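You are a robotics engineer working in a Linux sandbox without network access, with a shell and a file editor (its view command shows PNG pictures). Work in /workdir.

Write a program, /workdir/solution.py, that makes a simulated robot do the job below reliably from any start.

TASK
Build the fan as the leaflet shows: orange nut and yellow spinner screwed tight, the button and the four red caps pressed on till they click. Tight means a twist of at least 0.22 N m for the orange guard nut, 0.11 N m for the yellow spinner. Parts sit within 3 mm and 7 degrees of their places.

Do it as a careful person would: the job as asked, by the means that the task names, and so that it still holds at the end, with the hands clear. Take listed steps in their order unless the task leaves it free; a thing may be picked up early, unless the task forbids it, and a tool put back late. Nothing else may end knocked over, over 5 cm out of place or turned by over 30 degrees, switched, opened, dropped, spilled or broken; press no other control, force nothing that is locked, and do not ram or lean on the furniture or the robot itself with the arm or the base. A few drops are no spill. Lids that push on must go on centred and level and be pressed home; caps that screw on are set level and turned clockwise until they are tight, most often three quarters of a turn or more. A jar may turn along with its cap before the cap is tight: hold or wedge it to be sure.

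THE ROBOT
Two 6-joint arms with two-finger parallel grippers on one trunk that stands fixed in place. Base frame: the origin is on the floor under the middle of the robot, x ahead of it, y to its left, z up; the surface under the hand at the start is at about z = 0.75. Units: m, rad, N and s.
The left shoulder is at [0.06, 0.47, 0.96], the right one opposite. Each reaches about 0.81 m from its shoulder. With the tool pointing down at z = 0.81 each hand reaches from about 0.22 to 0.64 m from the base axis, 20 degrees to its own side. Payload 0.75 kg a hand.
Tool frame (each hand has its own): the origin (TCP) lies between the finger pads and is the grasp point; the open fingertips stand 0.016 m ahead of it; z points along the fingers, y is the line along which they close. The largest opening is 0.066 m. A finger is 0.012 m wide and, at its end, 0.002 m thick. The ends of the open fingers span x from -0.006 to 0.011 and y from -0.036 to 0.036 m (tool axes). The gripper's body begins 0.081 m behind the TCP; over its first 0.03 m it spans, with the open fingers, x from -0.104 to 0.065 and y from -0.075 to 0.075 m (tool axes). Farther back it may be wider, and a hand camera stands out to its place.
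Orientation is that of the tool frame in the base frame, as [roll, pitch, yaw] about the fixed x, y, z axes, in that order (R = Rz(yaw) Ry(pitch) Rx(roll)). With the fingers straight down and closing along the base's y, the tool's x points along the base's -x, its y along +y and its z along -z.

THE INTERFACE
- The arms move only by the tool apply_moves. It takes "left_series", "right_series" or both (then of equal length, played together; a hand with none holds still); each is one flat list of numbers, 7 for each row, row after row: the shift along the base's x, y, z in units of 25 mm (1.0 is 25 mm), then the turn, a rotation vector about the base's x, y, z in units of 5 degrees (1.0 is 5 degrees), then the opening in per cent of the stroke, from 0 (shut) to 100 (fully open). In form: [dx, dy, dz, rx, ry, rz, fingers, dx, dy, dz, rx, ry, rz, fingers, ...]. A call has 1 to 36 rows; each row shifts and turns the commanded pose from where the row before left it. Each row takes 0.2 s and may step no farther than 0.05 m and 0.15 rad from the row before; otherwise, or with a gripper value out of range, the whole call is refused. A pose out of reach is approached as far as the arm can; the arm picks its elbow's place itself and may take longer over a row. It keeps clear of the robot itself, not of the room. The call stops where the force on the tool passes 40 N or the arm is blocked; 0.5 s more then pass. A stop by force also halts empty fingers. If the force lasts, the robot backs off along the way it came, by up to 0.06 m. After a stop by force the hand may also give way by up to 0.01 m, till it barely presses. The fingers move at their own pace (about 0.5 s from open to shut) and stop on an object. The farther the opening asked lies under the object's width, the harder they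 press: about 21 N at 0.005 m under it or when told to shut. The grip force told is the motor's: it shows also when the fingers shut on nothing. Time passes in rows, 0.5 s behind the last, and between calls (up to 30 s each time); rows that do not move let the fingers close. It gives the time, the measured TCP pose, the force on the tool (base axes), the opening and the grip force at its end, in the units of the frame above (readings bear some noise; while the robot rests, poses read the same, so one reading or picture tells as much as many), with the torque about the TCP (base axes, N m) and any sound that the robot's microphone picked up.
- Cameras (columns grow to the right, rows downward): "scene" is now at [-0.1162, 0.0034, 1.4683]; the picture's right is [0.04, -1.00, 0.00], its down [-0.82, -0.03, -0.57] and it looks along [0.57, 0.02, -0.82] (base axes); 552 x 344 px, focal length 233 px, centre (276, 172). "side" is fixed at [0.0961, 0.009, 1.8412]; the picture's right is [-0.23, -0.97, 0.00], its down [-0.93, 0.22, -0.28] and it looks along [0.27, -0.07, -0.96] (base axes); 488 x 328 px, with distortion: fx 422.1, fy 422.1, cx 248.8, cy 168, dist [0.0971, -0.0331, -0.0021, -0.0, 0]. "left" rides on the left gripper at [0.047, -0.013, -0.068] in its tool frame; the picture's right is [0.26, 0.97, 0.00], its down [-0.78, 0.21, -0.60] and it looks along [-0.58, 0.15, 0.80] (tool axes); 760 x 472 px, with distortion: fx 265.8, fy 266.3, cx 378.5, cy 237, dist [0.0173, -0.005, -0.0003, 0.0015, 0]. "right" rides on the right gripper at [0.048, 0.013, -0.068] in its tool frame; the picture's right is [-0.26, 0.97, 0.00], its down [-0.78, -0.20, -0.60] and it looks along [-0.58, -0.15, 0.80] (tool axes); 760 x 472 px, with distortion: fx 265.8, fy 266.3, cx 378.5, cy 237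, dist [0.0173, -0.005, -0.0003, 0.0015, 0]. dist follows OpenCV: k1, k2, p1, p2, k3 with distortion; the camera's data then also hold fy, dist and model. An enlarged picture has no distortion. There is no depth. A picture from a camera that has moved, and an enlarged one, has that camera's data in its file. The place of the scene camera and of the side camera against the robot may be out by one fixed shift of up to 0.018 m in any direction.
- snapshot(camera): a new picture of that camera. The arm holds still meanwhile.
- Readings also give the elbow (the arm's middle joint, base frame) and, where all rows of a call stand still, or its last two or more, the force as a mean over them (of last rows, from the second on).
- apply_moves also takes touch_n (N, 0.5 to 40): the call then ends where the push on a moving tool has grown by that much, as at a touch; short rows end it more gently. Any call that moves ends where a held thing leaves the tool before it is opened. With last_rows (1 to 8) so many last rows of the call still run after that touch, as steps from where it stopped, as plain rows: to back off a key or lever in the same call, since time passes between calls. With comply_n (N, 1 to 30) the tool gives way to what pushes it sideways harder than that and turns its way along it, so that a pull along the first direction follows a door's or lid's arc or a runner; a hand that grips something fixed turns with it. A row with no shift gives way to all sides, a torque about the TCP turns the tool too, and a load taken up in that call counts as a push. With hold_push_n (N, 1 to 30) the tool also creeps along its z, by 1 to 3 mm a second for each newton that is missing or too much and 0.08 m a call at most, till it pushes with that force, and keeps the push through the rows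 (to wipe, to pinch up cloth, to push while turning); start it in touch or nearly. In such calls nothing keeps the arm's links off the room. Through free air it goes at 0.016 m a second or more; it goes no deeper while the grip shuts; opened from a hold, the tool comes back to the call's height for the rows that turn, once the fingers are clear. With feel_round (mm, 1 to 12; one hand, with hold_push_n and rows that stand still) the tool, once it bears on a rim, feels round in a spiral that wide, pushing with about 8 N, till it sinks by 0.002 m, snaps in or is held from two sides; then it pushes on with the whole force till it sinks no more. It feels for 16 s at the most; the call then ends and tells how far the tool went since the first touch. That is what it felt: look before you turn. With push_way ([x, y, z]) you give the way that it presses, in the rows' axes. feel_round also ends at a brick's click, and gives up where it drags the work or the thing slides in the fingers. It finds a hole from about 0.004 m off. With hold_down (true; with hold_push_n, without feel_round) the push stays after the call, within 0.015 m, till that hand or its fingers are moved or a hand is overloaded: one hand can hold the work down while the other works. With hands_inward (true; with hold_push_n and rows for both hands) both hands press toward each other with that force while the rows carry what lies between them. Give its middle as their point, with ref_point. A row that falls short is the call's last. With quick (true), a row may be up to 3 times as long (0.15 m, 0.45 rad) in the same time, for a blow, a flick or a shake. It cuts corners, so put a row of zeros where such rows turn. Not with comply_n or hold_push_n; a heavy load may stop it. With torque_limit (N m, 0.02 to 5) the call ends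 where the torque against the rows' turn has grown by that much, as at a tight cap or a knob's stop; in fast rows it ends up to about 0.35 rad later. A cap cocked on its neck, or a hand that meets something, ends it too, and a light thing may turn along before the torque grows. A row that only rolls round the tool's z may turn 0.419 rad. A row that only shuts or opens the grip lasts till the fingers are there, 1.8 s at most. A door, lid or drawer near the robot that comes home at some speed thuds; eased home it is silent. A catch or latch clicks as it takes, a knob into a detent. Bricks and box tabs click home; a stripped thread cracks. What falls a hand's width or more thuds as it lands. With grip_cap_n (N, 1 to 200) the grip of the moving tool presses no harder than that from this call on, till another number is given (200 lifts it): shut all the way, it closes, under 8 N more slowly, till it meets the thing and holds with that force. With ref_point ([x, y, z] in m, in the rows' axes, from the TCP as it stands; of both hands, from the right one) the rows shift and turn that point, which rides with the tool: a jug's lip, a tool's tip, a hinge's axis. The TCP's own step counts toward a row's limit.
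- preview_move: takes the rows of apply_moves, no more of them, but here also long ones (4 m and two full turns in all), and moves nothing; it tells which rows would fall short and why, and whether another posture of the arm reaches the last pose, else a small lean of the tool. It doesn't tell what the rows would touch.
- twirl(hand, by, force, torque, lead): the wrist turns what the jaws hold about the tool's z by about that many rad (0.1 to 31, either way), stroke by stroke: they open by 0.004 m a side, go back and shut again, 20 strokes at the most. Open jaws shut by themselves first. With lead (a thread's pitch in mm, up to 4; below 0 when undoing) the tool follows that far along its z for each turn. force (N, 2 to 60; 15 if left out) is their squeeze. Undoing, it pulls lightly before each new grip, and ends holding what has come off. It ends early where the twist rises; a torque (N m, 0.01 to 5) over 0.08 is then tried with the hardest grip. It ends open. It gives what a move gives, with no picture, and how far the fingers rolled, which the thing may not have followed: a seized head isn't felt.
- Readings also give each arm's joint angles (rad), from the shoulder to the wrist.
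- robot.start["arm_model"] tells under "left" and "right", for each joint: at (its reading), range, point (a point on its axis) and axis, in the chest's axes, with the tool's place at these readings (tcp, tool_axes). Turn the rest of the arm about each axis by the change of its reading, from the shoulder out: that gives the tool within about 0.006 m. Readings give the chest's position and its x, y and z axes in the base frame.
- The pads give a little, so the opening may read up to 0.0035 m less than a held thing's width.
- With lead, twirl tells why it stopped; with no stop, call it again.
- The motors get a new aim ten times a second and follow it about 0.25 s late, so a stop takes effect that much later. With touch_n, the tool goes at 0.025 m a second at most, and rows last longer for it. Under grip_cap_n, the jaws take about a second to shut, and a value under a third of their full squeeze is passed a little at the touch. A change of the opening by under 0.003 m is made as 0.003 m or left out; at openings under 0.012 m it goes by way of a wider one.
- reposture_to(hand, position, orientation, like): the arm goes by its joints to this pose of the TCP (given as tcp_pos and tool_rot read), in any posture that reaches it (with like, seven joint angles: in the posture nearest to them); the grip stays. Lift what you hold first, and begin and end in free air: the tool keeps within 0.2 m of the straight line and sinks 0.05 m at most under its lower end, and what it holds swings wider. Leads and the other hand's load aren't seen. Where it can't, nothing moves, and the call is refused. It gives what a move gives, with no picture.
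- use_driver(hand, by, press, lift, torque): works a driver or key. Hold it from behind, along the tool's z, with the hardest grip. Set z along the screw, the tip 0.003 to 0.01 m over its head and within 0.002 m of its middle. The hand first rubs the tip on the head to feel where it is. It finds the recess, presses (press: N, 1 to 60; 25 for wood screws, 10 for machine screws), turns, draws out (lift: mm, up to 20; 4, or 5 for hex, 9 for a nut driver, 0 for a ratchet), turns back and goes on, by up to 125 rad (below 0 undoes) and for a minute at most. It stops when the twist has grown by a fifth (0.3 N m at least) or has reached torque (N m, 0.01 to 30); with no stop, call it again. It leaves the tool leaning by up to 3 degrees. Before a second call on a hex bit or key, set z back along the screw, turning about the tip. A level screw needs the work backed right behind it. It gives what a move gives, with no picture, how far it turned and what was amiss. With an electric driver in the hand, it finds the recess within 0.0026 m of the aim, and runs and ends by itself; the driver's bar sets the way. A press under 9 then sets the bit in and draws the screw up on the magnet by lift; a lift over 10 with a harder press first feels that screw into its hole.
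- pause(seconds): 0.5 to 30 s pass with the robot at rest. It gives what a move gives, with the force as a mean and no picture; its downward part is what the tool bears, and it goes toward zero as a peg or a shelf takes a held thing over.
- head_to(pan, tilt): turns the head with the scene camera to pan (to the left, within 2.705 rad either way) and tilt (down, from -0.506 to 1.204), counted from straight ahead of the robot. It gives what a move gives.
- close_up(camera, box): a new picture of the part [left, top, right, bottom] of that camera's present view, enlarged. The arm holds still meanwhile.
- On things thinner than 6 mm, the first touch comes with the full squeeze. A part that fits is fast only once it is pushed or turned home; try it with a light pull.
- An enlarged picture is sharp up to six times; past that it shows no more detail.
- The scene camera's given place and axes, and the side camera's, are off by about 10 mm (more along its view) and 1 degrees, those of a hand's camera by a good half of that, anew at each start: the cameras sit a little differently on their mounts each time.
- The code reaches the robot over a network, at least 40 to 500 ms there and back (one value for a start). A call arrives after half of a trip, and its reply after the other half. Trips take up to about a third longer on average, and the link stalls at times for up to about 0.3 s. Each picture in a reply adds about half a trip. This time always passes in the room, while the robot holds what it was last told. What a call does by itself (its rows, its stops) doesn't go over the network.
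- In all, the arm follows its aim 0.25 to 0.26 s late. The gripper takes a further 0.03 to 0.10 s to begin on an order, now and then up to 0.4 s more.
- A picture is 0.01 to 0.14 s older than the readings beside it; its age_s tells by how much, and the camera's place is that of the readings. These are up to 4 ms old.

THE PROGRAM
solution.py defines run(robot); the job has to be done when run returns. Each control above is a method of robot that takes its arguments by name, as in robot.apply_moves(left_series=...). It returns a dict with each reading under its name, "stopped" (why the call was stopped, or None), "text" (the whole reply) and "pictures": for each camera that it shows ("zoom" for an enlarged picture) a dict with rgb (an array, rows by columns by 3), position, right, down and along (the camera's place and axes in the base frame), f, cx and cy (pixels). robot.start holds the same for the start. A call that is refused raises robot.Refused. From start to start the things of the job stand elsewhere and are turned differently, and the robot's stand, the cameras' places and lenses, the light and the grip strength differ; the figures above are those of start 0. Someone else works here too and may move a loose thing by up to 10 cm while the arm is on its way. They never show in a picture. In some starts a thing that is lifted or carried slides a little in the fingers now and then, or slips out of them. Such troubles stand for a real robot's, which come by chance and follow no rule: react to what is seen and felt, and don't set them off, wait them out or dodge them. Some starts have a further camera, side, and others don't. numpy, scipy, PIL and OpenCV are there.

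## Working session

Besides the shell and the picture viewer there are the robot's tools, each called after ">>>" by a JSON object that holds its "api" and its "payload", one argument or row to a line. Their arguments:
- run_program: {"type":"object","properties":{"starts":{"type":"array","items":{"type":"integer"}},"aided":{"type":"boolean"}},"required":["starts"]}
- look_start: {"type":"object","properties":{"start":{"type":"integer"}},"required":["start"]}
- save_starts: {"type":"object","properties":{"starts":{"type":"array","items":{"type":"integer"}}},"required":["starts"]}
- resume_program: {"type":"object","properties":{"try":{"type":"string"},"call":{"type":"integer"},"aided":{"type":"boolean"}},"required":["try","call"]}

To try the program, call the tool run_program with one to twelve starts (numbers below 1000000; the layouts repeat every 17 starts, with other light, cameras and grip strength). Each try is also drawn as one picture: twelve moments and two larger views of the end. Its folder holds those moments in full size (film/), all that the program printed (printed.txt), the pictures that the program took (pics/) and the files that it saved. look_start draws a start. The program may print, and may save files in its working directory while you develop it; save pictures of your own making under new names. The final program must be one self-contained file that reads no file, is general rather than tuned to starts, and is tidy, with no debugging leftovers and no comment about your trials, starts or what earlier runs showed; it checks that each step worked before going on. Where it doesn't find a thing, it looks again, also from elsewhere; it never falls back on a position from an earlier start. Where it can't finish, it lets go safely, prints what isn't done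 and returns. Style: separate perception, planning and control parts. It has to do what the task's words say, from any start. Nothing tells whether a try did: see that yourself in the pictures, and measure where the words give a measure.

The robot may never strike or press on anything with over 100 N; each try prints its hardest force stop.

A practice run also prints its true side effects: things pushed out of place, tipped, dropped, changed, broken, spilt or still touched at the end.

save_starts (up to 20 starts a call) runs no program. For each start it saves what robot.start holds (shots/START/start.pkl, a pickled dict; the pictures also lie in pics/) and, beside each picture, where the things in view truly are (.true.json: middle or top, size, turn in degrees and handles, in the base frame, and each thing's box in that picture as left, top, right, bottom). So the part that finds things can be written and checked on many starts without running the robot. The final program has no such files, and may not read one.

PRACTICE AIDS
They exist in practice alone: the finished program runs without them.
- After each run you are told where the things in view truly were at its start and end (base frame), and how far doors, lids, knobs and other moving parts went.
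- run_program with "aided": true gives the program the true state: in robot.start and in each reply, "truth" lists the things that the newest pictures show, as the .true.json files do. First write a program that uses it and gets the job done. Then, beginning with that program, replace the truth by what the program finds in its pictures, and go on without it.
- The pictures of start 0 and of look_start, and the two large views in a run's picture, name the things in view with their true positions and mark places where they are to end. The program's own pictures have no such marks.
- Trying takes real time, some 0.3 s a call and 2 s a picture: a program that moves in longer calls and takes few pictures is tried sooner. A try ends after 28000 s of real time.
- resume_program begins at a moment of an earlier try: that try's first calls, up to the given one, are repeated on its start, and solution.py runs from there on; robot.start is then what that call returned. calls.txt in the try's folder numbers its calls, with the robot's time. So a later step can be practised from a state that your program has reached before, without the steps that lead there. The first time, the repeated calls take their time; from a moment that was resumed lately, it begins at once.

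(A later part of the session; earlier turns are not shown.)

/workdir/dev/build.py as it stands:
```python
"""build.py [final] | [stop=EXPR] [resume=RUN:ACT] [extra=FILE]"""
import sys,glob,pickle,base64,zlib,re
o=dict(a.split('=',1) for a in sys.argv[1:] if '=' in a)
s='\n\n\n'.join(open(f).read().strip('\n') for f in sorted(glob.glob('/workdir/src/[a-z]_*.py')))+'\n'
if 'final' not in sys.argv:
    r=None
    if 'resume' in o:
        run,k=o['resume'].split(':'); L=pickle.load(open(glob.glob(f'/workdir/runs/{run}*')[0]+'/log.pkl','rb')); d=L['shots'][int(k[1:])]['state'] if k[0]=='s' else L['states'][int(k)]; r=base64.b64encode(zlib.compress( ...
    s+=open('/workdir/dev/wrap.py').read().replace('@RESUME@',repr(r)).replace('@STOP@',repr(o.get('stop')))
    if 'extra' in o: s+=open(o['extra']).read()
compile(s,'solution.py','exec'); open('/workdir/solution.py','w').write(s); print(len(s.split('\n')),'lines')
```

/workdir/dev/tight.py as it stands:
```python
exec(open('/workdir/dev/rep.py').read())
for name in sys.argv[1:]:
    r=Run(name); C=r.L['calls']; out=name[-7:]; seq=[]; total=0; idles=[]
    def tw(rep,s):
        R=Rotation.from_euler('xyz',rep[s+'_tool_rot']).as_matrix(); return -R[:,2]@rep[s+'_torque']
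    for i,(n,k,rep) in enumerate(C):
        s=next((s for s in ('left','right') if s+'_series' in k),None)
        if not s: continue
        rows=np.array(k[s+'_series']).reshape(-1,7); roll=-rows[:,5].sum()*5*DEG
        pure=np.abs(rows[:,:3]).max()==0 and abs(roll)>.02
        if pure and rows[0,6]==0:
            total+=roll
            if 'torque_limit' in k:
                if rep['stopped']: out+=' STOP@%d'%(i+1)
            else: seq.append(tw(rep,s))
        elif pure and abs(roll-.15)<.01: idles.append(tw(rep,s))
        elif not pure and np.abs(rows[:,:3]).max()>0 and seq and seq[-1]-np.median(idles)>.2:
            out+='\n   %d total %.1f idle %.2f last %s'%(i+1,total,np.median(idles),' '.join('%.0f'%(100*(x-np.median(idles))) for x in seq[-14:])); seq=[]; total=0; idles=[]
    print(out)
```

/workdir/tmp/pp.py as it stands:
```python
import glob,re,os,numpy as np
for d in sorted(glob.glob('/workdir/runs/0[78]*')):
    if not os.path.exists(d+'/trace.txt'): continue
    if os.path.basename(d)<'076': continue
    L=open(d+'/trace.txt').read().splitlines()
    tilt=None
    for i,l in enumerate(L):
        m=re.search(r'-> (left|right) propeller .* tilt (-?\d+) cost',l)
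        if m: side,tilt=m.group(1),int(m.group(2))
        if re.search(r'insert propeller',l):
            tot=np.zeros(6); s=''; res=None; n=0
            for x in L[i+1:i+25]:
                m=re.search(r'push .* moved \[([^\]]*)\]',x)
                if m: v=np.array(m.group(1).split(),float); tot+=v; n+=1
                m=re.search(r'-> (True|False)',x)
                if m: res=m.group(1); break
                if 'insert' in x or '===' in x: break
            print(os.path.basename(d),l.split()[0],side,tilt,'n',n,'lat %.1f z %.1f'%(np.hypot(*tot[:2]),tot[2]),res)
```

>>> {"api": "run_program", "payload": {
  "starts": [124,141,158,175,162,150,143,144,161,125,121,163],
  "aided": true
}}

```text
start 124: the program ran to its end; ended at 1555 s after 1085 calls; force stops 0; side effects: none; picture: runs/087_start124/film.png
truly, at the start (base frame, m): fan foot with motor middle [0.53, 0.046, 0.835], turned -88.0 degrees; rear guard middle [0.6, 0.36, 0.785], turned -90.0 degrees; blue propeller middle [0.47, 0.215, 0.771], turned -90.0 degrees; front guard middle [0.6, -0.24, 0.785], turned -90.0 degrees; black push button middle [0.412, -0.086, 0.766], turned 163.0 degrees; orange guard nut middle [0.67, -0.108, 0.764], turned 105.0 degrees; yellow spinner middle [0.572, -0.115, 0.768], turned -73.0 degrees; red guard cap middle [0.396, -0.299, 0.766], turned 127.0 degrees; red guard cap middle [0.439, -0.306, 0.766], turned 59.0 degrees; red guard cap middle [0.486, -0.261, 0.766], turned -147.0 degrees; red guard cap middle [0.474, -0.204, 0.766], turned 80.0 degrees; fan parts board middle [0.545, 0.06, 0.754], turned -90.0 degrees
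truly, at the end (base frame, m): fan foot with motor middle [0.449, -0.068, 0.835], turned -173.0 degrees; rear guard middle [0.451, -0.098, 0.88], turned -173.0 degrees; blue propeller middle [0.451, -0.097, 0.888], turned 113.0 degrees; front guard middle [0.452, -0.098, 0.922], turned 7.0 degrees; black push button middle [0.439, 0.002, 0.788], turned 133.0 degrees; orange guard nut middle [0.451, -0.097, 0.862], turned 77.0 degrees; yellow spinner middle [0.451, -0.097, 0.913], turned -68.0 degrees; red guard cap middle [0.529, -0.159, 0.908], turned -86.0 degrees; red guard cap middle [0.39, -0.176, 0.908], turned -100.0 degrees; red guard cap middle [0.512, -0.02, 0.908], turned 131.0 degrees; red guard cap middle [0.373, -0.037, 0.908], turned -49.0 degrees; clothes peg middle [0.611, -0.629, 0.86], turned -89.0 degrees; clothes peg jaw middle [0.639, -0.629, 0.86], turned to -0.0 degrees (shut 0.0, open 18.0); clothes peg middle [0.649, -0.629, 0.86], turned -92.0 degrees; clothes peg jaw middle [0.632, -0.715, 0.86], turned to -0.0 degrees (shut 0.0, open 18.0)
truly, parts that move: clothes peg jaw turns from 0 (shut) to 18 (open) degrees: -0 at the start, -0 to -0 on the way, -0 at the end; clothes peg jaw turns from 0 (shut) to 18 (open) degrees: -0 at the start, -0 to -0 on the way, -0 at the end; clothes peg jaw turns from 0 (shut) to 18 (open) degrees: -0 at the start, -0 to -0 on the way, -0 at the end; clothes peg jaw turns from 0 (shut) to 18 (open) degrees: -0 at the start, -0 to -0 on the way, -0 at the end; tumble dryer water tank slides from 0 (shut) to 200 (open) mm: 0 at the start, 0 to 0 on the way, 0 at the end; clothes peg jaw turns from 0 (shut) to 18 (open) degrees: -0 at the start, -0 to -0 on the way, -0 at the end; clothes peg jaw turns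 from 0 (shut) to 18 (open) degrees: -0 at the start, -0 to -0 on the way, -0 at the end
196 Setback: the nut is not where it was.
1085 The fan is built.
calls 1085 cpu 155 wall 1787

start 141: the program ran to its end; ended at 1647 s after 931 calls; force stops 0; side effects: none; picture: runs/087_start141/film.png
truly, at the start (base frame, m): fan foot with motor middle [0.53, 0.045, 0.835], turned -88.0 degrees; rear guard middle [0.6, 0.36, 0.785], turned -90.0 degrees; blue propeller middle [0.47, 0.215, 0.771], turned -90.0 degrees; front guard middle [0.6, -0.24, 0.785], turned -90.0 degrees; black push button middle [0.412, -0.086, 0.766], turned 163.0 degrees; orange guard nut middle [0.67, -0.108, 0.764], turned 105.0 degrees; yellow spinner middle [0.572, -0.115, 0.768], turned -73.0 degrees; red guard cap middle [0.396, -0.299, 0.766], turned 127.0 degrees; red guard cap middle [0.439, -0.306, 0.766], turned 59.0 degrees; red guard cap middle [0.486, -0.261, 0.766], turned -147.0 degrees; red guard cap middle [0.474, -0.204, 0.766], turned 80.0 degrees; fan parts board middle [0.545, 0.06, 0.754], turned -90.0 degrees
truly, at the end (base frame, m): fan foot with motor middle [0.436, -0.116, 0.835], turned -114.0 degrees; rear guard middle [0.461, -0.128, 0.879], turned -115.0 degrees; blue propeller middle [0.462, -0.129, 0.888], turned 141.0 degrees; front guard middle [0.461, -0.128, 0.922], turned -25.0 degrees; black push button middle [0.371, -0.089, 0.786], turned -155.0 degrees; orange guard nut middle [0.462, -0.129, 0.862], turned -48.0 degrees; yellow spinner middle [0.461, -0.129, 0.913], turned -5.0 degrees; red guard cap middle [0.368, -0.162, 0.906], turned 177.0 degrees; red guard cap middle [0.495, -0.221, 0.908], turned 93.0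 degrees; red guard cap middle [0.426, -0.035, 0.906], turned 87.0 degrees; red guard cap middle [0.554, -0.094, 0.908], turned -39.0 degrees; clothes peg middle [0.611, -0.629, 0.86], turned -89.0 degrees; clothes peg jaw middle [0.638, -0.629, 0.86], turned to -0.0 degrees (shut 0.0, open 18.0); clothes peg middle [0.649, -0.629, 0.86], turned -92.0 degrees; clothes peg jaw middle [0.632, -0.715, 0.86], turned to -0.0 degrees (shut 0.0, open 18.0)
truly, parts that move: clothes peg jaw turns from 0 (shut) to 18 (open) degrees: -0 at the start, -0 to -0 on the way, -0 at the end; clothes peg jaw turns from 0 (shut) to 18 (open) degrees: -0 at the start, -0 to -0 on the way, -0 at the end; clothes peg jaw turns from 0 (shut) to 18 (open) degrees: -0 at the start, -0 to -0 on the way, -0 at the end; clothes peg jaw turns from 0 (shut) to 18 (open) degrees: -0 at the start, -0 to -0 on the way, -0 at the end; tumble dryer water tank slides from 0 (shut) to 200 (open) mm: 0 at the start, 0 to 0 on the way, 0 at the end; clothes peg jaw turns from 0 (shut) to 18 (open) degrees: -0 at the start, -0 to -0 on the way, -0 at the end; clothes peg jaw turns from 0 (shut) to 18 (open) degrees: -0 at the start, -0 to -0 on the way, -0 at the end
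284 Setback: the fan is not where it was.
302 Setback: something is in the way under the rear guard.
931 The fan is built.
calls 931 cpu 217 wall 1780

start 158: the program ran to its end; ended at 1221 s after 830 calls; force stops 0; side effects: none; picture: runs/087_start158/film.png
truly, at the start (base frame, m): fan foot with motor middle [0.53, 0.045, 0.835], turned -88.0 degrees; rear guard middle [0.6, 0.36, 0.785], turned -90.0 degrees; blue propeller middle [0.47, 0.215, 0.771], turned -90.0 degrees; front guard middle [0.6, -0.24, 0.785], turned -90.0 degrees; black push button middle [0.412, -0.086, 0.766], turned 163.0 degrees; orange guard nut middle [0.67, -0.108, 0.764], turned 105.0 degrees; yellow spinner middle [0.572, -0.115, 0.768], turned -73.0 degrees; red guard cap middle [0.396, -0.299, 0.766], turned 127.0 degrees; red guard cap middle [0.439, -0.306, 0.766], turned 59.0 degrees; red guard cap middle [0.486, -0.261, 0.766], turned -147.0 degrees; red guard cap middle [0.474, -0.204, 0.766], turned 80.0 degrees; fan parts board middle [0.545, 0.06, 0.754], turned -90.0 degrees
truly, at the end (base frame, m): fan foot with motor middle [0.417, -0.09, 0.834], turned -98.0 degrees; rear guard middle [0.444, -0.096, 0.879], turned -98.0 degrees; blue propeller middle [0.444, -0.096, 0.888], turned 113.0 degrees; front guard middle [0.442, -0.096, 0.922], turned -8.0 degrees; black push button middle [0.348, -0.082, 0.785], turned 95.0 degrees; orange guard nut middle [0.445, -0.096, 0.862], turned 152.0 degrees; yellow spinner middle [0.444, -0.096, 0.913], turned 42.0 degrees; red guard cap middle [0.502, -0.175, 0.909], turned -123.0 degrees; red guard cap middle [0.364, -0.155, 0.905], turned 79.0 degrees; red guard cap middle [0.523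, -0.037, 0.909], turned 115.0 degrees; red guard cap middle [0.384, -0.017, 0.906], turned 119.0 degrees; clothes peg middle [0.611, -0.629, 0.86], turned -89.0 degrees; clothes peg jaw middle [0.638, -0.629, 0.86], turned to -0.0 degrees (shut 0.0, open 18.0); clothes peg middle [0.649, -0.629, 0.86], turned -92.0 degrees; clothes peg jaw middle [0.632, -0.715, 0.86], turned to -0.0 degrees (shut 0.0, open 18.0)
truly, parts that move: clothes peg jaw turns from 0 (shut) to 18 (open) degrees: -0 at the start, -0 to -0 on the way, -0 at the end; clothes peg jaw turns from 0 (shut) to 18 (open) degrees: -0 at the start, -0 to -0 on the way, -0 at the end; clothes peg jaw turns from 0 (shut) to 18 (open) degrees: -0 at the start, -0 to -0 on the way, -0 at the end; clothes peg jaw turns from 0 (shut) to 18 (open) degrees: -0 at the start, -0 to -0 on the way, -0 at the end; tumble dryer water tank slides from 0 (shut) to 200 (open) mm: 0 at the start, 0 to 0 on the way, 0 at the end; clothes peg jaw turns from 0 (shut) to 18 (open) degrees: -0 at the start, -0 to -0 on the way, -0 at the end
830 The fan is built.
calls 830 cpu 143 wall 1498

start 175: the program ran to its end; ended at 1347 s after 821 calls; force stops 0; side effects: none; picture: runs/087_start175/film.png
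truly, at the start (base frame, m): fan foot with motor middle [0.53, 0.045, 0.835], turned -88.0 degrees; rear guard middle [0.6, 0.36, 0.785], turned -90.0 degrees; blue propeller middle [0.47, 0.215, 0.771], turned -90.0 degrees; front guard middle [0.6, -0.24, 0.785], turned -90.0 degrees; black push button middle [0.412, -0.086, 0.766], turned 163.0 degrees; orange guard nut middle [0.67, -0.108, 0.764], turned 105.0 degrees; yellow spinner middle [0.572, -0.115, 0.768], turned -73.0 degrees; red guard cap middle [0.396, -0.299, 0.766], turned 127.0 degrees; red guard cap middle [0.439, -0.306, 0.766], turned 59.0 degrees; red guard cap middle [0.486, -0.261, 0.766], turned -147.0 degrees; red guard cap middle [0.474, -0.204, 0.766], turned 80.0 degrees; fan parts board middle [0.545, 0.06, 0.754], turned -90.0 degrees
truly, at the end (base frame, m): fan foot with motor middle [0.431, -0.09, 0.835], turned -123.0 degrees; rear guard middle [0.454, -0.108, 0.879], turned -125.0 degrees; blue propeller middle [0.454, -0.107, 0.888], turned 107.0 degrees; front guard middle [0.454, -0.108, 0.922], turned -35.0 degrees; black push button middle [0.371, -0.053, 0.786], turned -178.0 degrees; orange guard nut middle [0.454, -0.108, 0.862], turned 0.0 degrees; yellow spinner middle [0.454, -0.107, 0.913], turned -9.0 degrees; red guard cap middle [0.471, -0.205, 0.908], turned -118.0 degrees; red guard cap middle [0.356, -0.125, 0.906], turned 97.0 degrees; red guard cap middle [0.551, -0.089, 0.908], turned 119.0 degrees; red guard cap middle [0.436, -0.01, 0.908], turned 61.0 degrees; clothes peg middle [0.611, -0.629, 0.86], turned -89.0 degrees; clothes peg jaw middle [0.638, -0.629, 0.86], turned to -0.0 degrees (shut 0.0, open 18.0); clothes peg middle [0.649, -0.629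, 0.86], turned -92.0 degrees; clothes peg jaw middle [0.632, -0.715, 0.86], turned to -0.0 degrees (shut 0.0, open 18.0)
truly, parts that move: clothes peg jaw turns from 0 (shut) to 18 (open) degrees: -0 at the start, -0 to -0 on the way, -0 at the end; clothes peg jaw turns from 0 (shut) to 18 (open) degrees: -0 at the start, -0 to -0 on the way, -0 at the end; clothes peg jaw turns from 0 (shut) to 18 (open) degrees: -0 at the start, -0 to -0 on the way, -0 at the end; clothes peg jaw turns from 0 (shut) to 18 (open) degrees: -0 at the start, -0 to -0 on the way, -0 at the end; tumble dryer water tank slides from 0 (shut) to 200 (open) mm: 0 at the start, 0 to 0 on the way, 0 at the end; clothes peg jaw turns from 0 (shut) to 18 (open) degrees: -0 at the start, -0 to -0 on the way, -0 at the end
821 The fan is built.
calls 821 cpu 146 wall 1540

start 162: the program ran to its end; ended at 1055 s after 683 calls; force stops 0; side effects: none; picture: runs/087_start162/film.png
truly, at the start (base frame, m): fan foot with motor middle [0.456, -0.039, 0.835], turned -90.0 degrees; rear guard middle [0.5, 0.26, 0.785], turned -90.0 degrees; blue propeller middle [0.37, 0.115, 0.771], turned -90.0 degrees; front guard middle [0.564, -0.386, 0.785], turned 29.0 degrees; black push button middle [0.292, -0.006, 0.766], turned -169.0 degrees; orange guard nut middle [0.586, -0.182, 0.764], turned 124.0 degrees; yellow spinner middle [0.294, -0.114, 0.768], turned -51.0 degrees; red guard cap middle [0.295, -0.411, 0.766], turned 100.0 degrees; red guard cap middle [0.38, -0.399, 0.766], turned 116.0 degrees; red guard cap middle [0.395, -0.482, 0.759], turned -45.0 degrees; red guard cap middle [0.339, -0.426, 0.766], turned -139.0 degrees; fan parts board middle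 [0.445, -0.04, 0.754], turned -90.0 degrees; desk fan leaflet middle [0.764, 0.003, 0.883], turned -92.0 degrees
truly, at the end (base frame, m): fan foot with motor middle [0.365, -0.089, 0.835], turned -102.0 degrees; rear guard middle [0.393, -0.097, 0.88], turned -12.0 degrees; blue propeller middle [0.393, -0.096, 0.888], turned 30.0 degrees; front guard middle [0.393, -0.096, 0.922], turned 78.0 degrees; black push button middle [0.296, -0.076, 0.788], turned -104.0 degrees; orange guard nut middle [0.393, -0.096, 0.862], turned 111.0 degrees; yellow spinner middle [0.393, -0.096, 0.913], turned -36.0 degrees; red guard cap middle [0.339, -0.014, 0.908], turned -141.0 degrees; red guard cap middle [0.31, -0.151, 0.908], turned 148.0 degrees; red guard cap middle [0.447, -0.179, 0.908], turned 75.0 degrees; red guard cap middle [0.476, -0.042, 0.908], turned 14.0 degrees; clothes peg jaw middle [0.5, -0.729, 0.86], turned to -0.0 degrees (shut 0.0, open 18.0); clothes peg middle [0.511, -0.729, 0.86], turned -89.0 degrees; clothes peg jaw middle [0.538, -0.729, 0.86], turned to -0.0 degrees (shut 0.0, open 18.0); clothes peg middle [0.549, -0.729, 0.86], turned -92.0 degrees; clothes peg jaw middle [0.583, -0.73, 0.86], turned to -0.0 degrees (shut 0.0, open 18.0)
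truly, parts that move: clothes peg jaw turns from 0 (shut) to 18 (open) degrees: -0 at the start, -0 to -0 on the way, -0 at the end; clothes peg jaw turns from 0 (shut) to 18 (open) degrees: -0 at the start, -0 to -0 on the way, -0 at the end; clothes peg jaw turns from 0 (shut) to 18 (open) degrees: -0 at the start, -0 to -0 on the way, -0 at the end; clothes peg jaw turns from 0 (shut) to 18 (open) degrees: -0 at the start, -0 to -0 on the way, -0 at the end; clothes peg jaw turns from 0 (shut) to 18 (open) degrees: -0 at the start, -0 to -0 on the way, -0 at the end; tumble dryer water tank slides from 0 (shut) to 200 (open) mm: 0 at the start, 0 to 0 on the way, 0 at the end
683 The fan is built.
calls 683 cpu 136 wall 1320

start 150: the program ran to its end; ended at 1062 s after 689 calls; force stops 0; side effects: none; picture: runs/087_start150/film.png
truly, at the start (base frame, m): fan foot with motor middle [0.456, 0.111, 0.835], turned -90.0 degrees; rear guard middle [0.498, 0.49, 0.785], turned -170.0 degrees; blue propeller middle [0.453, 0.288, 0.771], turned -164.0 degrees; front guard middle [0.534, -0.271, 0.784], turned -152.0 degrees; black push button middle [0.417, -0.074, 0.766], turned 16.0 degrees; orange guard nut middle [0.582, -0.105, 0.764], turned -153.0 degrees; yellow spinner middle [0.353, -0.067, 0.768], turned 25.0 degrees; red guard cap middle [0.299, -0.149, 0.766], turned 30.0 degrees; red guard cap middle [0.477, -0.12, 0.766], turned -101.0 degrees; red guard cap middle [0.512, -0.111, 0.766], turned 90.0 degrees; red guard cap middle [0.329, -0.263, 0.766], turned -45.0 degrees; fan parts board middle [0.445, 0.11, 0.754], turned -90.0 degrees
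truly, at the end (base frame, m): fan foot with motor middle [0.337, 0.101, 0.835], turned -115.0 degrees; rear guard middle [0.363, 0.088, 0.879], turned 155.0 degrees; blue propeller middle [0.363, 0.088, 0.888], turned 157.0 degrees; front guard middle [0.363, 0.088, 0.922], turned -25.0 degrees; black push button middle [0.273, 0.13, 0.786], turned 63.0 degrees; orange guard nut middle [0.363, 0.087, 0.862], turned -157.0 degrees; yellow spinner middle [0.362, 0.088, 0.913], turned -1.0 degrees; red guard cap middle [0.456, 0.121, 0.908], turned -19.0 degrees; red guard cap middle [0.396, -0.005, 0.908], turned -10.0 degrees; red guard cap middle [0.27, 0.054, 0.906], turned 92.0 degrees; red guard cap middle [0.33, 0.181, 0.906], turned -120.0 degrees; clothes peg jaw middle [0.5, -0.579, 0.86], turned to -0.0 degrees (shut 0.0, open 18.0); clothes peg middle [0.511, -0.579, 0.86], turned -89.0 degrees; clothes peg jaw middle [0.538, -0.579, 0.86], turned to -0.0 degrees (shut 0.0, open 18.0); clothes peg middle [0.499, -0.668, 0.86], turned -85.0 degrees; clothes peg middle [0.549, -0.579, 0.86], turned -92.0 degrees
truly, parts that move: clothes peg jaw turns from 0 (shut) to 18 (open) degrees: -0 at the start, -0 to -0 on the way, -0 at the end; clothes peg jaw turns from 0 (shut) to 18 (open) degrees: -0 at the start, -0 to -0 on the way, -0 at the end; clothes peg jaw turns from 0 (shut) to 18 (open) degrees: -0 at the start, -0 to -0 on the way, -0 at the end; clothes peg jaw turns from 0 (shut) to 18 (open) degrees: -0 at the start, -0 to -0 on the way, -0 at the end; clothes peg jaw turns from 0 (shut) to 18 (open) degrees: -0 at the start, -0 to -0 on the way, -0 at the end; clothes peg jaw turns from 0 (shut) to 18 (open) degrees: -0 at the start, -0 to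 -0 on the way, -0 at the end; clothes peg jaw turns from 0 (shut) to 18 (open) degrees: -0 at the start, -0 to -0 on the way, -0 at the end; tumble dryer water tank slides from 0 (shut) to 200 (open) mm: 0 at the start, 0 to 0 on the way, 0 at the end
689 The fan is built.
calls 689 cpu 149 wall 1366

start 143: the program ran to its end; ended at 1532 s after 976 calls; force stops 0; side effects: none; picture: runs/087_start143/film.png
truly, at the start (base frame, m): fan foot with motor middle [0.486, 0.095, 0.835], turned 82.0 degrees; rear guard middle [0.55, 0.41, 0.785], turned -90.0 degrees; blue propeller middle [0.42, 0.265, 0.771], turned -90.0 degrees; front guard middle [0.621, -0.241, 0.784], turned -127.0 degrees; black push button middle [0.466, -0.029, 0.766], turned -123.0 degrees; orange guard nut middle [0.586, -0.041, 0.764], turned -114.0 degrees; yellow spinner middle [0.378, -0.093, 0.768], turned 105.0 degrees; red guard cap middle [0.346, -0.211, 0.766], turned -108.0 degrees; red guard cap middle [0.376, -0.31, 0.758], turned -5.0 degrees; red guard cap middle [0.47, -0.122, 0.766], turned -161.0 degrees; red guard cap middle [0.437, -0.265, 0.766], turned 79.0 degrees; fan parts board middle [0.495, 0.11, 0.754], turned -90.0 degrees
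truly, at the end (base frame, m): fan foot with motor middle [0.403, -0.08, 0.835], turned 13.0 degrees; rear guard middle [0.398, -0.051, 0.88], turned -167.0 degrees; blue propeller middle [0.398, -0.05, 0.888], turned -16.0 degrees; front guard middle [0.398, -0.051, 0.922], turned -77.0 degrees; black push button middle [0.42, -0.148, 0.788], turned 80.0 degrees; orange guard nut middle [0.398, -0.051, 0.862], turned -142.0 degrees; yellow spinner middle [0.398, -0.051, 0.913], turned -159.0 degrees; red guard cap middle [0.482, -0.104, 0.908], turned -80.0 degrees; red guard cap middle [0.315, 0.002, 0.908], turned -20.0 degrees; red guard cap middle [0.346, -0.135, 0.908], turned -46.0 degrees; red guard cap middle [0.451, 0.033, 0.908], turned -56.0 degrees; clothes peg jaw middle [0.55, -0.579, 0.86], turned to -0.0 degrees (shut 0.0, open 18.0); clothes peg middle [0.561, -0.579, 0.86], turned -89.0 degrees; clothes peg middle [0.549, -0.668, 0.86], turned -85.0 degrees; clothes peg jaw middle [0.588, -0.579, 0.86], turned to -0.0 degrees (shut 0.0, open 18.0); clothes peg middle [0.599, -0.579, 0.86], turned -92.0 degrees
truly, parts that move: clothes peg jaw turns from 0 (shut) to 18 (open) degrees: -0 at the start, -0 to -0 on the way, -0 at the end; clothes peg jaw turns from 0 (shut) to 18 (open) degrees: -0 at the start, -0 to -0 on the way, -0 at the end; clothes peg jaw turns from 0 (shut) to 18 (open) degrees: -0 at the start, -0 to -0 on the way, -0 at the end; tumble dryer water tank slides from 0 (shut) to 200 (open) mm: 0 at the start, 0 to 0 on the way, 0 at the end; clothes peg jaw turns from 0 (shut) to 18 (open) degrees: -0 at the start, -0 to -0 on the way, -0 at the end; clothes peg jaw turns from 0 (shut) to 18 (open) degrees: -0 at the start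, -0 to -0 on the way, -0 at the end; clothes peg jaw turns from 0 (shut) to 18 (open) degrees: -0 at the start, -0 to -0 on the way, -0 at the end; clothes peg jaw turns from 0 (shut) to 18 (open) degrees: -0 at the start, -0 to -0 on the way, -0 at the end
66 Setback: the cap is not where it was.
976 The fan is built.
calls 976 cpu 601 wall 2290

start 144: the program ran to its end; ended at 1381 s after 950 calls; force stops 0; side effects: none; picture: runs/087_start144/film.png
truly, at the start (base frame, m): fan foot with motor middle [0.555, 0.012, 0.835], turned -90.0 degrees; rear guard middle [0.599, 0.362, 0.785], turned 86.0 degrees; blue propeller middle [0.47, 0.165, 0.771], turned -90.0 degrees; front guard middle [0.636, -0.345, 0.785], turned 18.0 degrees; black push button middle [0.497, -0.133, 0.766], turned 62.0 degrees; orange guard nut middle [0.615, -0.135, 0.764], turned -90.0 degrees; yellow spinner middle [0.431, -0.159, 0.768], turned 33.0 degrees; red guard cap middle [0.563, -0.173, 0.766], turned 161.0 degrees; red guard cap middle [0.409, -0.264, 0.766], turned -122.0 degrees; red guard cap middle [0.401, -0.23, 0.766], turned -170.0 degrees; red guard cap middle [0.464, -0.384, 0.766], turned 78.0 degrees; fan parts board middle [0.545, 0.01, 0.754], turned -90.0 degrees
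truly, at the end (base frame, m): fan foot with motor middle [0.427, -0.093, 0.835], turned -126.0 degrees; rear guard middle [0.449, -0.111, 0.879], turned -36.0 degrees; blue propeller middle [0.449, -0.11, 0.888], turned -34.0 degrees; front guard middle [0.449, -0.11, 0.922], turned 54.0 degrees; black push button middle [0.369, -0.053, 0.786], turned -5.0 degrees; orange guard nut middle [0.449, -0.111, 0.862], turned 125.0 degrees; yellow spinner middle [0.449, -0.111, 0.913], turned 36.0 degrees; red guard cap middle [0.547, -0.095, 0.908], turned 46.0 degrees; red guard cap middle [0.434, -0.013, 0.906], turned -88.0 degrees; red guard cap middle [0.464, -0.208, 0.908], turned -143.0 degrees; red guard cap middle [0.351, -0.126, 0.906], turned 71.0 degrees; clothes peg middle [0.611, -0.679, 0.86], turned -89.0 degrees; clothes peg jaw middle [0.639, -0.679, 0.86], turned to -0.0 degrees (shut 0.0, open 18.0)
truly, parts that move: clothes peg jaw turns from 0 (shut) to 18 (open) degrees: -0 at the start, -0 to -0 on the way, -0 at the end; clothes peg jaw turns from 0 (shut) to 18 (open) degrees: -0 at the start, -0 to -0 on the way, -0 at the end; clothes peg jaw turns from 0 (shut) to 18 (open) degrees: -0 at the start, -0 to -0 on the way, -0 at the end; tumble dryer water tank slides from 0 (shut) to 200 (open) mm: 0 at the start, 0 to 0 on the way, 0 at the end; clothes peg jaw turns from 0 (shut) to 18 (open) degrees: -0 at the start, -0 to -0 on the way, -0 at the end
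496 Setback: the propeller cannot be brought to its seat as it lies in the hand.
536 Setback: the propeller cannot be brought to its seat as it lies in the hand.
581 Setback: the propeller cannot be brought to its seat as it lies in the hand.
950 The fan is built.
calls 950 cpu 146 wall 1510

start 161: the program ran to its end; ended at 1140 s after 751 calls; force stops 0; side effects: none; picture: runs/087_start161/film.png
truly, at the start (base frame, m): fan foot with motor middle [0.555, 0.012, 0.835], turned -90.0 degrees; rear guard middle [0.599, 0.362, 0.785], turned 86.0 degrees; blue propeller middle [0.47, 0.165, 0.771], turned -90.0 degrees; front guard middle [0.636, -0.345, 0.785], turned 18.0 degrees; black push button middle [0.497, -0.133, 0.766], turned 62.0 degrees; orange guard nut middle [0.615, -0.135, 0.764], turned -90.0 degrees; yellow spinner middle [0.431, -0.159, 0.768], turned 33.0 degrees; red guard cap middle [0.563, -0.173, 0.766], turned 161.0 degrees; red guard cap middle [0.409, -0.264, 0.766], turned -122.0 degrees; red guard cap middle [0.401, -0.23, 0.766], turned -170.0 degrees; red guard cap middle [0.464, -0.384, 0.766], turned 78.0 degrees; fan parts board middle [0.545, 0.01, 0.754], turned -90.0 degrees
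truly, at the end (base frame, m): fan foot with motor middle [0.425, -0.074, 0.835], turned -130.0 degrees; rear guard middle [0.446, -0.093, 0.879], turned 50.0 degrees; blue propeller middle [0.446, -0.093, 0.888], turned -23.0 degrees; front guard middle [0.446, -0.093, 0.922], turned 50.0 degrees; black push button middle [0.37, -0.03, 0.786], turned -9.0 degrees; orange guard nut middle [0.446, -0.093, 0.862], turned 99.0 degrees; yellow spinner middle [0.445, -0.093, 0.913], turned 16.0 degrees; red guard cap middle [0.454, -0.191, 0.908], turned -46.0 degrees; red guard cap middle [0.545, -0.084, 0.908], turned 137.0 degrees; red guard cap middle [0.438, 0.006, 0.906], turned -137.0 degrees; red guard cap middle [0.347, -0.101, 0.906], turned 68.0 degrees; clothes peg jaw middle [0.6, -0.679, 0.86], turned to -0.0 degrees (shut 0.0, open 18.0); clothes peg middle [0.611, -0.679, 0.86], turned -89.0 degrees; clothes peg jaw middle [0.639, -0.679, 0.86], turned to -0.0 degrees (shut 0.0, open 18.0)
truly, parts that move: clothes peg jaw turns from 0 (shut) to 18 (open) degrees: -0 at the start, -0 to -0 on the way, -0 at the end; clothes peg jaw turns from 0 (shut) to 18 (open) degrees: -0 at the start, -0 to -0 on the way, -0 at the end; clothes peg jaw turns from 0 (shut) to 18 (open) degrees: -0 at the start, -0 to -0 on the way, -0 at the end; clothes peg jaw turns from 0 (shut) to 18 (open) degrees: -0 at the start, -0 to -0 on the way, -0 at the end; tumble dryer water tank slides from 0 (shut) to 200 (open) mm: 0 at the start, 0 to 0 on the way, 0 at the end
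238 Setback: the left arm stopped: stopped in row 3 (left hand): the held thing left the tool; the commanded pose is now the measured one.
453 Setback: the spinner is not where it was.
751 The fan is built.
calls 751 cpu 141 wall 1352

start 125: the program ran to its end; ended at 1048 s after 692 calls; force stops 0; side effects: none; picture: runs/087_start125/film.png
truly, at the start (base frame, m): fan foot with motor middle [0.456, -0.039, 0.835], turned -90.0 degrees; rear guard middle [0.544, 0.177, 0.785], turned 1.0 degrees; blue propeller middle [0.37, 0.115, 0.771], turned -90.0 degrees; front guard middle [0.473, -0.449, 0.785], turned -76.0 degrees; black push button middle [0.296, -0.074, 0.766], turned 90.0 degrees; orange guard nut middle [0.515, -0.185, 0.764], turned -90.0 degrees; yellow spinner middle [0.3, -0.12, 0.768], turned 161.0 degrees; red guard cap middle [0.302, -0.23, 0.766], turned -113.0 degrees; red guard cap middle [0.424, -0.306, 0.766], turned -49.0 degrees; red guard cap middle [0.306, -0.434, 0.766], turned 41.0 degrees; red guard cap middle [0.315, -0.476, 0.759], turned -70.0 degrees; fan parts board middle [0.445, -0.04, 0.754], turned -90.0 degrees
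truly, at the end (base frame, m): fan foot with motor middle [0.336, -0.062, 0.835], turned -115.0 degrees; rear guard middle [0.362, -0.076, 0.879], turned -117.0 degrees; blue propeller middle [0.362, -0.076, 0.888], turned -46.0 degrees; front guard middle [0.362, -0.075, 0.922], turned -27.0 degrees; black push button middle [0.272, -0.034, 0.786], turned 119.0 degrees; orange guard nut middle [0.362, -0.076, 0.862], turned -76.0 degrees; yellow spinner middle [0.361, -0.076, 0.913], turned -176.0 degrees; red guard cap middle [0.33, 0.019, 0.906], turned -83.0 degrees; red guard cap middle [0.267, -0.107, 0.906], turned -57.0 degrees; red guard cap middle [0.392, -0.169, 0.908], turned 146.0 degrees; red guard cap middle [0.455, -0.044, 0.908], turned 133.0 degrees; clothes peg jaw middle [0.5, -0.729, 0.86], turned to -0.0 degrees (shut 0.0, open 18.0); clothes peg middle [0.511, -0.729, 0.86], turned -89.0 degrees; clothes peg jaw middle [0.539, -0.729, 0.86], turned to -0.0 degrees (shut 0.0, open 18.0); clothes peg middle [0.549, -0.729, 0.86], turned -92.0 degrees; clothes peg jaw middle [0.583, -0.729, 0.86], turned to -0.0 degrees (shut 0.0, open 18.0)
truly, parts that move: clothes peg jaw turns from 0 (shut) to 18 (open) degrees: -0 at the start, -0 to -0 on the way, -0 at the end; clothes peg jaw turns from 0 (shut) to 18 (open) degrees: -0 at the start, -0 to -0 on the way, -0 at the end; clothes peg jaw turns from 0 (shut) to 18 (open) degrees: -0 at the start, -0 to -0 on the way, -0 at the end; tumble dryer water tank slides from 0 (shut) to 200 (open) mm: 0 at the start, 0 to 0 on the way, 0 at the end
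692 The fan is built.
calls 692 cpu 148 wall 1359

start 121: the program ran to its end; ended at 1532 s after 880 calls; force stops 0; side effects: none; picture: runs/087_start121/film.png
truly, at the start (base frame, m): fan foot with motor middle [0.505, 0.162, 0.835], turned -90.0 degrees; rear guard middle [0.55, 0.46, 0.785], turned -90.0 degrees; blue propeller middle [0.42, 0.315, 0.771], turned -90.0 degrees; front guard middle [0.573, -0.183, 0.785], turned 72.0 degrees; black push button middle [0.328, -0.122, 0.762], turned -11.0 degrees; orange guard nut middle [0.554, -0.015, 0.764], turned 88.0 degrees; yellow spinner middle [0.451, -0.019, 0.768], turned 38.0 degrees; red guard cap middle [0.368, 0.051, 0.766], turned 97.0 degrees; red guard cap middle [0.354, -0.255, 0.759], turned -13.0 degrees; red guard cap middle [0.422, -0.144, 0.766], turned 178.0 degrees; red guard cap middle [0.428, -0.237, 0.766], turned -65.0 degrees; fan parts board middle [0.495, 0.16, 0.754], turned -90.0 degrees
truly, at the end (base frame, m): fan foot with motor middle [0.377, -0.046, 0.835], turned -124.0 degrees; rear guard middle [0.401, -0.064, 0.879], turned 55.0 degrees; blue propeller middle [0.401, -0.063, 0.888], turned 137.0 degrees; front guard middle [0.401, -0.064, 0.922], turned 55.0 degrees; black push button middle [0.319, -0.008, 0.786], turned 59.0 degrees; orange guard nut middle [0.401, -0.064, 0.862], turned 26.0 degrees; yellow spinner middle [0.4, -0.063, 0.913], turned -62.0 degrees; red guard cap middle [0.382, 0.033, 0.906], turned -100.0 degrees; red guard cap middle [0.418, -0.161, 0.908], turned -70.0 degrees; red guard cap middle [0.303, -0.082, 0.906], turned 50.0 degrees; red guard cap middle [0.498, -0.046, 0.908], turned -161.0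 degrees; clothes peg jaw middle [0.55, -0.529, 0.86], turned to -0.0 degrees (shut 0.0, open 18.0); clothes peg middle [0.561, -0.529, 0.86], turned -89.0 degrees; clothes peg middle [0.549, -0.618, 0.86], turned -85.0 degrees; clothes peg jaw middle [0.589, -0.529, 0.86], turned to -0.0 degrees (shut 0.0, open 18.0); clothes peg middle [0.599, -0.529, 0.86], turned -92.0 degrees
truly, parts that move: tumble dryer water tank slides from 0 (shut) to 200 (open) mm: 0 at the start, 0 to 0 on the way, 0 at the end; clothes peg jaw turns from 0 (shut) to 18 (open) degrees: -0 at the start, -0 to -0 on the way, -0 at the end; clothes peg jaw turns from 0 (shut) to 18 (open) degrees: -0 at the start, -0 to -0 on the way, -0 at the end; clothes peg jaw turns from 0 (shut) to 18 (open) degrees: -0 at the start, -0 to -0 on the way, -0 at the end; clothes peg jaw turns from 0 (shut) to 18 (open) degrees: -0 at the start, -0 to -0 on the way, -0 at the end; clothes peg jaw turns from 0 (shut) to 18 (open) degrees: -0 at the start, -0 to -0 on the way, -0 at the end; clothes peg jaw turns from 0 (shut) to 18 (open) degrees: -0 at the start, -0 to -0 on the way, -0 at the end
261 Setback: the left arm stopped: stopped in row 3 (left hand): the arm was blocked; the commanded pose is now the measured one.
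880 The fan is built.
calls 880 cpu 216 wall 1834

start 163: the program ran to its end; ended at 1460 s after 971 calls; force stops 0; side effects: none; picture: runs/087_start163/film.png
truly, at the start (base frame, m): fan foot with motor middle [0.506, 0.111, 0.835], turned -90.0 degrees; rear guard middle [0.55, 0.41, 0.785], turned -90.0 degrees; blue propeller middle [0.373, 0.34, 0.771], turned 178.0 degrees; front guard middle [0.609, -0.223, 0.785], turned -73.0 degrees; black push button middle [0.343, 0.067, 0.766], turned -127.0 degrees; orange guard nut middle [0.595, -0.046, 0.764], turned -45.0 degrees; yellow spinner middle [0.342, -0.088, 0.768], turned -134.0 degrees; red guard cap middle [0.443, -0.089, 0.766], turned -66.0 degrees; red guard cap middle [0.366, -0.184, 0.766], turned 38.0 degrees; red guard cap middle [0.418, -0.182, 0.766], turned -7.0 degrees; red guard cap middle [0.41, -0.282, 0.766], turned 75.0 degrees; fan parts board middle [0.495, 0.11, 0.754], turned -90.0 degrees
truly, at the end (base frame, m): fan foot with motor middle [0.392, -0.098, 0.834], turned -90.0 degrees; rear guard middle [0.421, -0.099, 0.879], turned -91.0 degrees; blue propeller middle [0.421, -0.099, 0.888], turned -114.0 degrees; front guard middle [0.42, -0.099, 0.922], turned -1.0 degrees; black push button middle [0.323, -0.1, 0.786], turned 162.0 degrees; orange guard nut middle [0.421, -0.099, 0.862], turned -76.0 degrees; yellow spinner middle [0.42, -0.099, 0.913], turned -178.0 degrees; red guard cap middle [0.491, -0.03, 0.909], turned -132.0 degrees; red guard cap middle [0.351, -0.028, 0.906], turned -110.0 degrees; red guard cap middle [0.489, -0.17, 0.908], turned 24.0 degrees; red guard cap middle [0.349, -0.168, 0.906], turned 125.0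 degrees; clothes peg jaw middle [0.55, -0.579, 0.86], turned to -0.0 degrees (shut 0.0, open 18.0); clothes peg middle [0.561, -0.579, 0.86], turned -89.0 degrees; clothes peg middle [0.549, -0.668, 0.86], turned -85.0 degrees; clothes peg jaw middle [0.588, -0.579, 0.86], turned to -0.0 degrees (shut 0.0, open 18.0); clothes peg middle [0.599, -0.579, 0.86], turned -92.0 degrees
truly, parts that move: clothes peg jaw turns from 0 (shut) to 18 (open) degrees: -0 at the start, -0 to -0 on the way, -0 at the end; clothes peg jaw turns from 0 (shut) to 18 (open) degrees: -0 at the start, -0 to -0 on the way, -0 at the end; clothes peg jaw turns from 0 (shut) to 18 (open) degrees: -0 at the start, -0 to -0 on the way, -0 at the end; clothes peg jaw turns from 0 (shut) to 18 (open) degrees: -0 at the start, -0 to -0 on the way, -0 at the end; tumble dryer water tank slides from 0 (shut) to 200 (open) mm: 0 at the start, 0 to 0 on the way, 0 at the end; clothes peg jaw turns from 0 (shut) to 18 (open) degrees: -0 at the start, -0 to -0 on the way, -0 at the end; clothes peg jaw turns from 0 (shut) to 18 (open) degrees: -0 at the start, -0 to -0 on the way, -0 at the end
872 Setback: the cap cannot be brought to its seat as it lies in the hand.
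971 The fan is built.
calls 971 cpu 390 wall 1969
```

```bash
cd /workdir && cp tmp/solution_087.py solution.py && python dev/build.py final && cmp solution.py tmp/solution_087.py && echo same && python tmp/pp.py | grep ^087 && python dev/tight.py 087_start124 087_start141 087_start158 087_start175 087_start162 087_start150 087_start143 087_start144 087_start161 087_start125 087_start121 087_start163 2>&1 | tail -40
```

```text
3057 lines
same
087_start121 529 left 22 n 1 lat 1.5 z -36.9 True
087_start124 712 left 38 n 1 lat 1.0 z -37.4 True
087_start125 378 left 22 n 1 lat 0.9 z -35.1 True
087_start141 558 left -42 n 1 lat 1.4 z -35.9 True
087_start143 648 left 22 n 1 lat 0.4 z -36.5 True
087_start144 625 left -38 n 1 lat 1.1 z -34.4 True
087_start150 322 left 0 n 1 lat 0.3 z -40.6 True
087_start158 492 left 38 n 1 lat 1.9 z -34.5 True
087_start161 432 left 38 n 1 lat 0.8 z -38.6 True
087_start162 343 left 28 n 1 lat 0.9 z -37.6 True
087_start163 618 left 33 n 1 lat 1.1 z -34.7 True
087_start175 470 left -38 n 1 lat 0.4 z -35.5 True
tart124 STOP@371
   689 total 39.6 idle 0.11 last 14 10 14 17 17 17 27 27 30 29 34 33 39 49
   872 total 39.4 idle 0.13 last 7 6 7 19 9 17 19 19 18 21 -7 3 43 32
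tart141
   488 total 39.4 idle 0.10 last 16 12 12 16 18 18 23 27 29 28 32 32 35 41
   535 total 0.1 idle 0.08 last 44 37
   709 total 38.1 idle 0.11 last 10 10 12 11 14 16 13 19 21 19 20 26 19 21
tart158
   469 total 42.6 idle 0.10 last 23 24 26 25 29 22 23 24 21 33 28 35 28 36
   635 total 37.9 idle 0.12 last 4 13 13 10 12 12 18 16 17 18 17 21 18 22
tart175
   445 total 38.5 idle 0.12 last 16 18 17 23 20 28 28 33 30 27 10 29 39 42
   602 total 38.3 idle 0.10 last 5 6 3 9 10 12 13 15 13 17 16 19 20 21
tart162
   319 total 38.5 idle 0.10 last 1 8 19 9 20 18 23 24 26 26 35 34 37 38
   479 total 37.9 idle 0.09 last 1 1 8 9 9 13 14 12 14 19 16 19 22 22
tart150
   303 total 37.8 idle 0.08 last 11 6 4 15 19 15 24 24 24 23 34 29 38 45
   446 total 37.4 idle 0.09 last 5 -1 3 1 -0 6 3 11 14 15 19 18 21 26
tart143
   477 total 44.6 idle 0.09 last 26 27 25 36 24 23 24 32 32 33 27 32 40 51
   625 total 0.1 idle 0.11 last 36 24 39
   770 total 37.5 idle 0.11 last 3 2 3 1 2 1 8 14 23 17 21
tart144
   476 total 38.0 idle 0.14 last 6 7 13 9 14 17 19 20 23 29 32 33 38 40
   746 total 37.8 idle 0.11 last 2 0 4 2 3 6 4 8 14 -1 17 17 22 25
tart161
   410 total 39.8 idle 0.13 last 19 17 13 16 22 23 22 24 29 -8 4 35 36 41
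   560 total 37.7 idle 0.09 last 7 6 6 6 7 7 5 8 20 15 11 23 23
tart125
   357 total 39.3 idle 0.09 last 13 15 17 17 18 19 17 20 26 26 34 39 33 43
   497 total 37.6 idle 0.10 last 3 1 4 11 10 11 17 15 22 17 19 19 22 22
tart121
   507 total 40.2 idle 0.10 last 9 12 16 15 19 23 17 27 30 33 35 35 35 47
   685 total 38.8 idle 0.09 last 4 6 3 4 4 2 7 17 21 20 19 25 12 21
tart163
   512 total 40.4 idle 0.10 last 8 5 16 14 18 19 23 19 25 27 31 36 33 36
   596 total 0.1 idle 0.08 last 32 40 46
   737 total 37.6 idle 0.08 last 5 5 10 9 15 13 18 15 19 16 19 20 23 24
```

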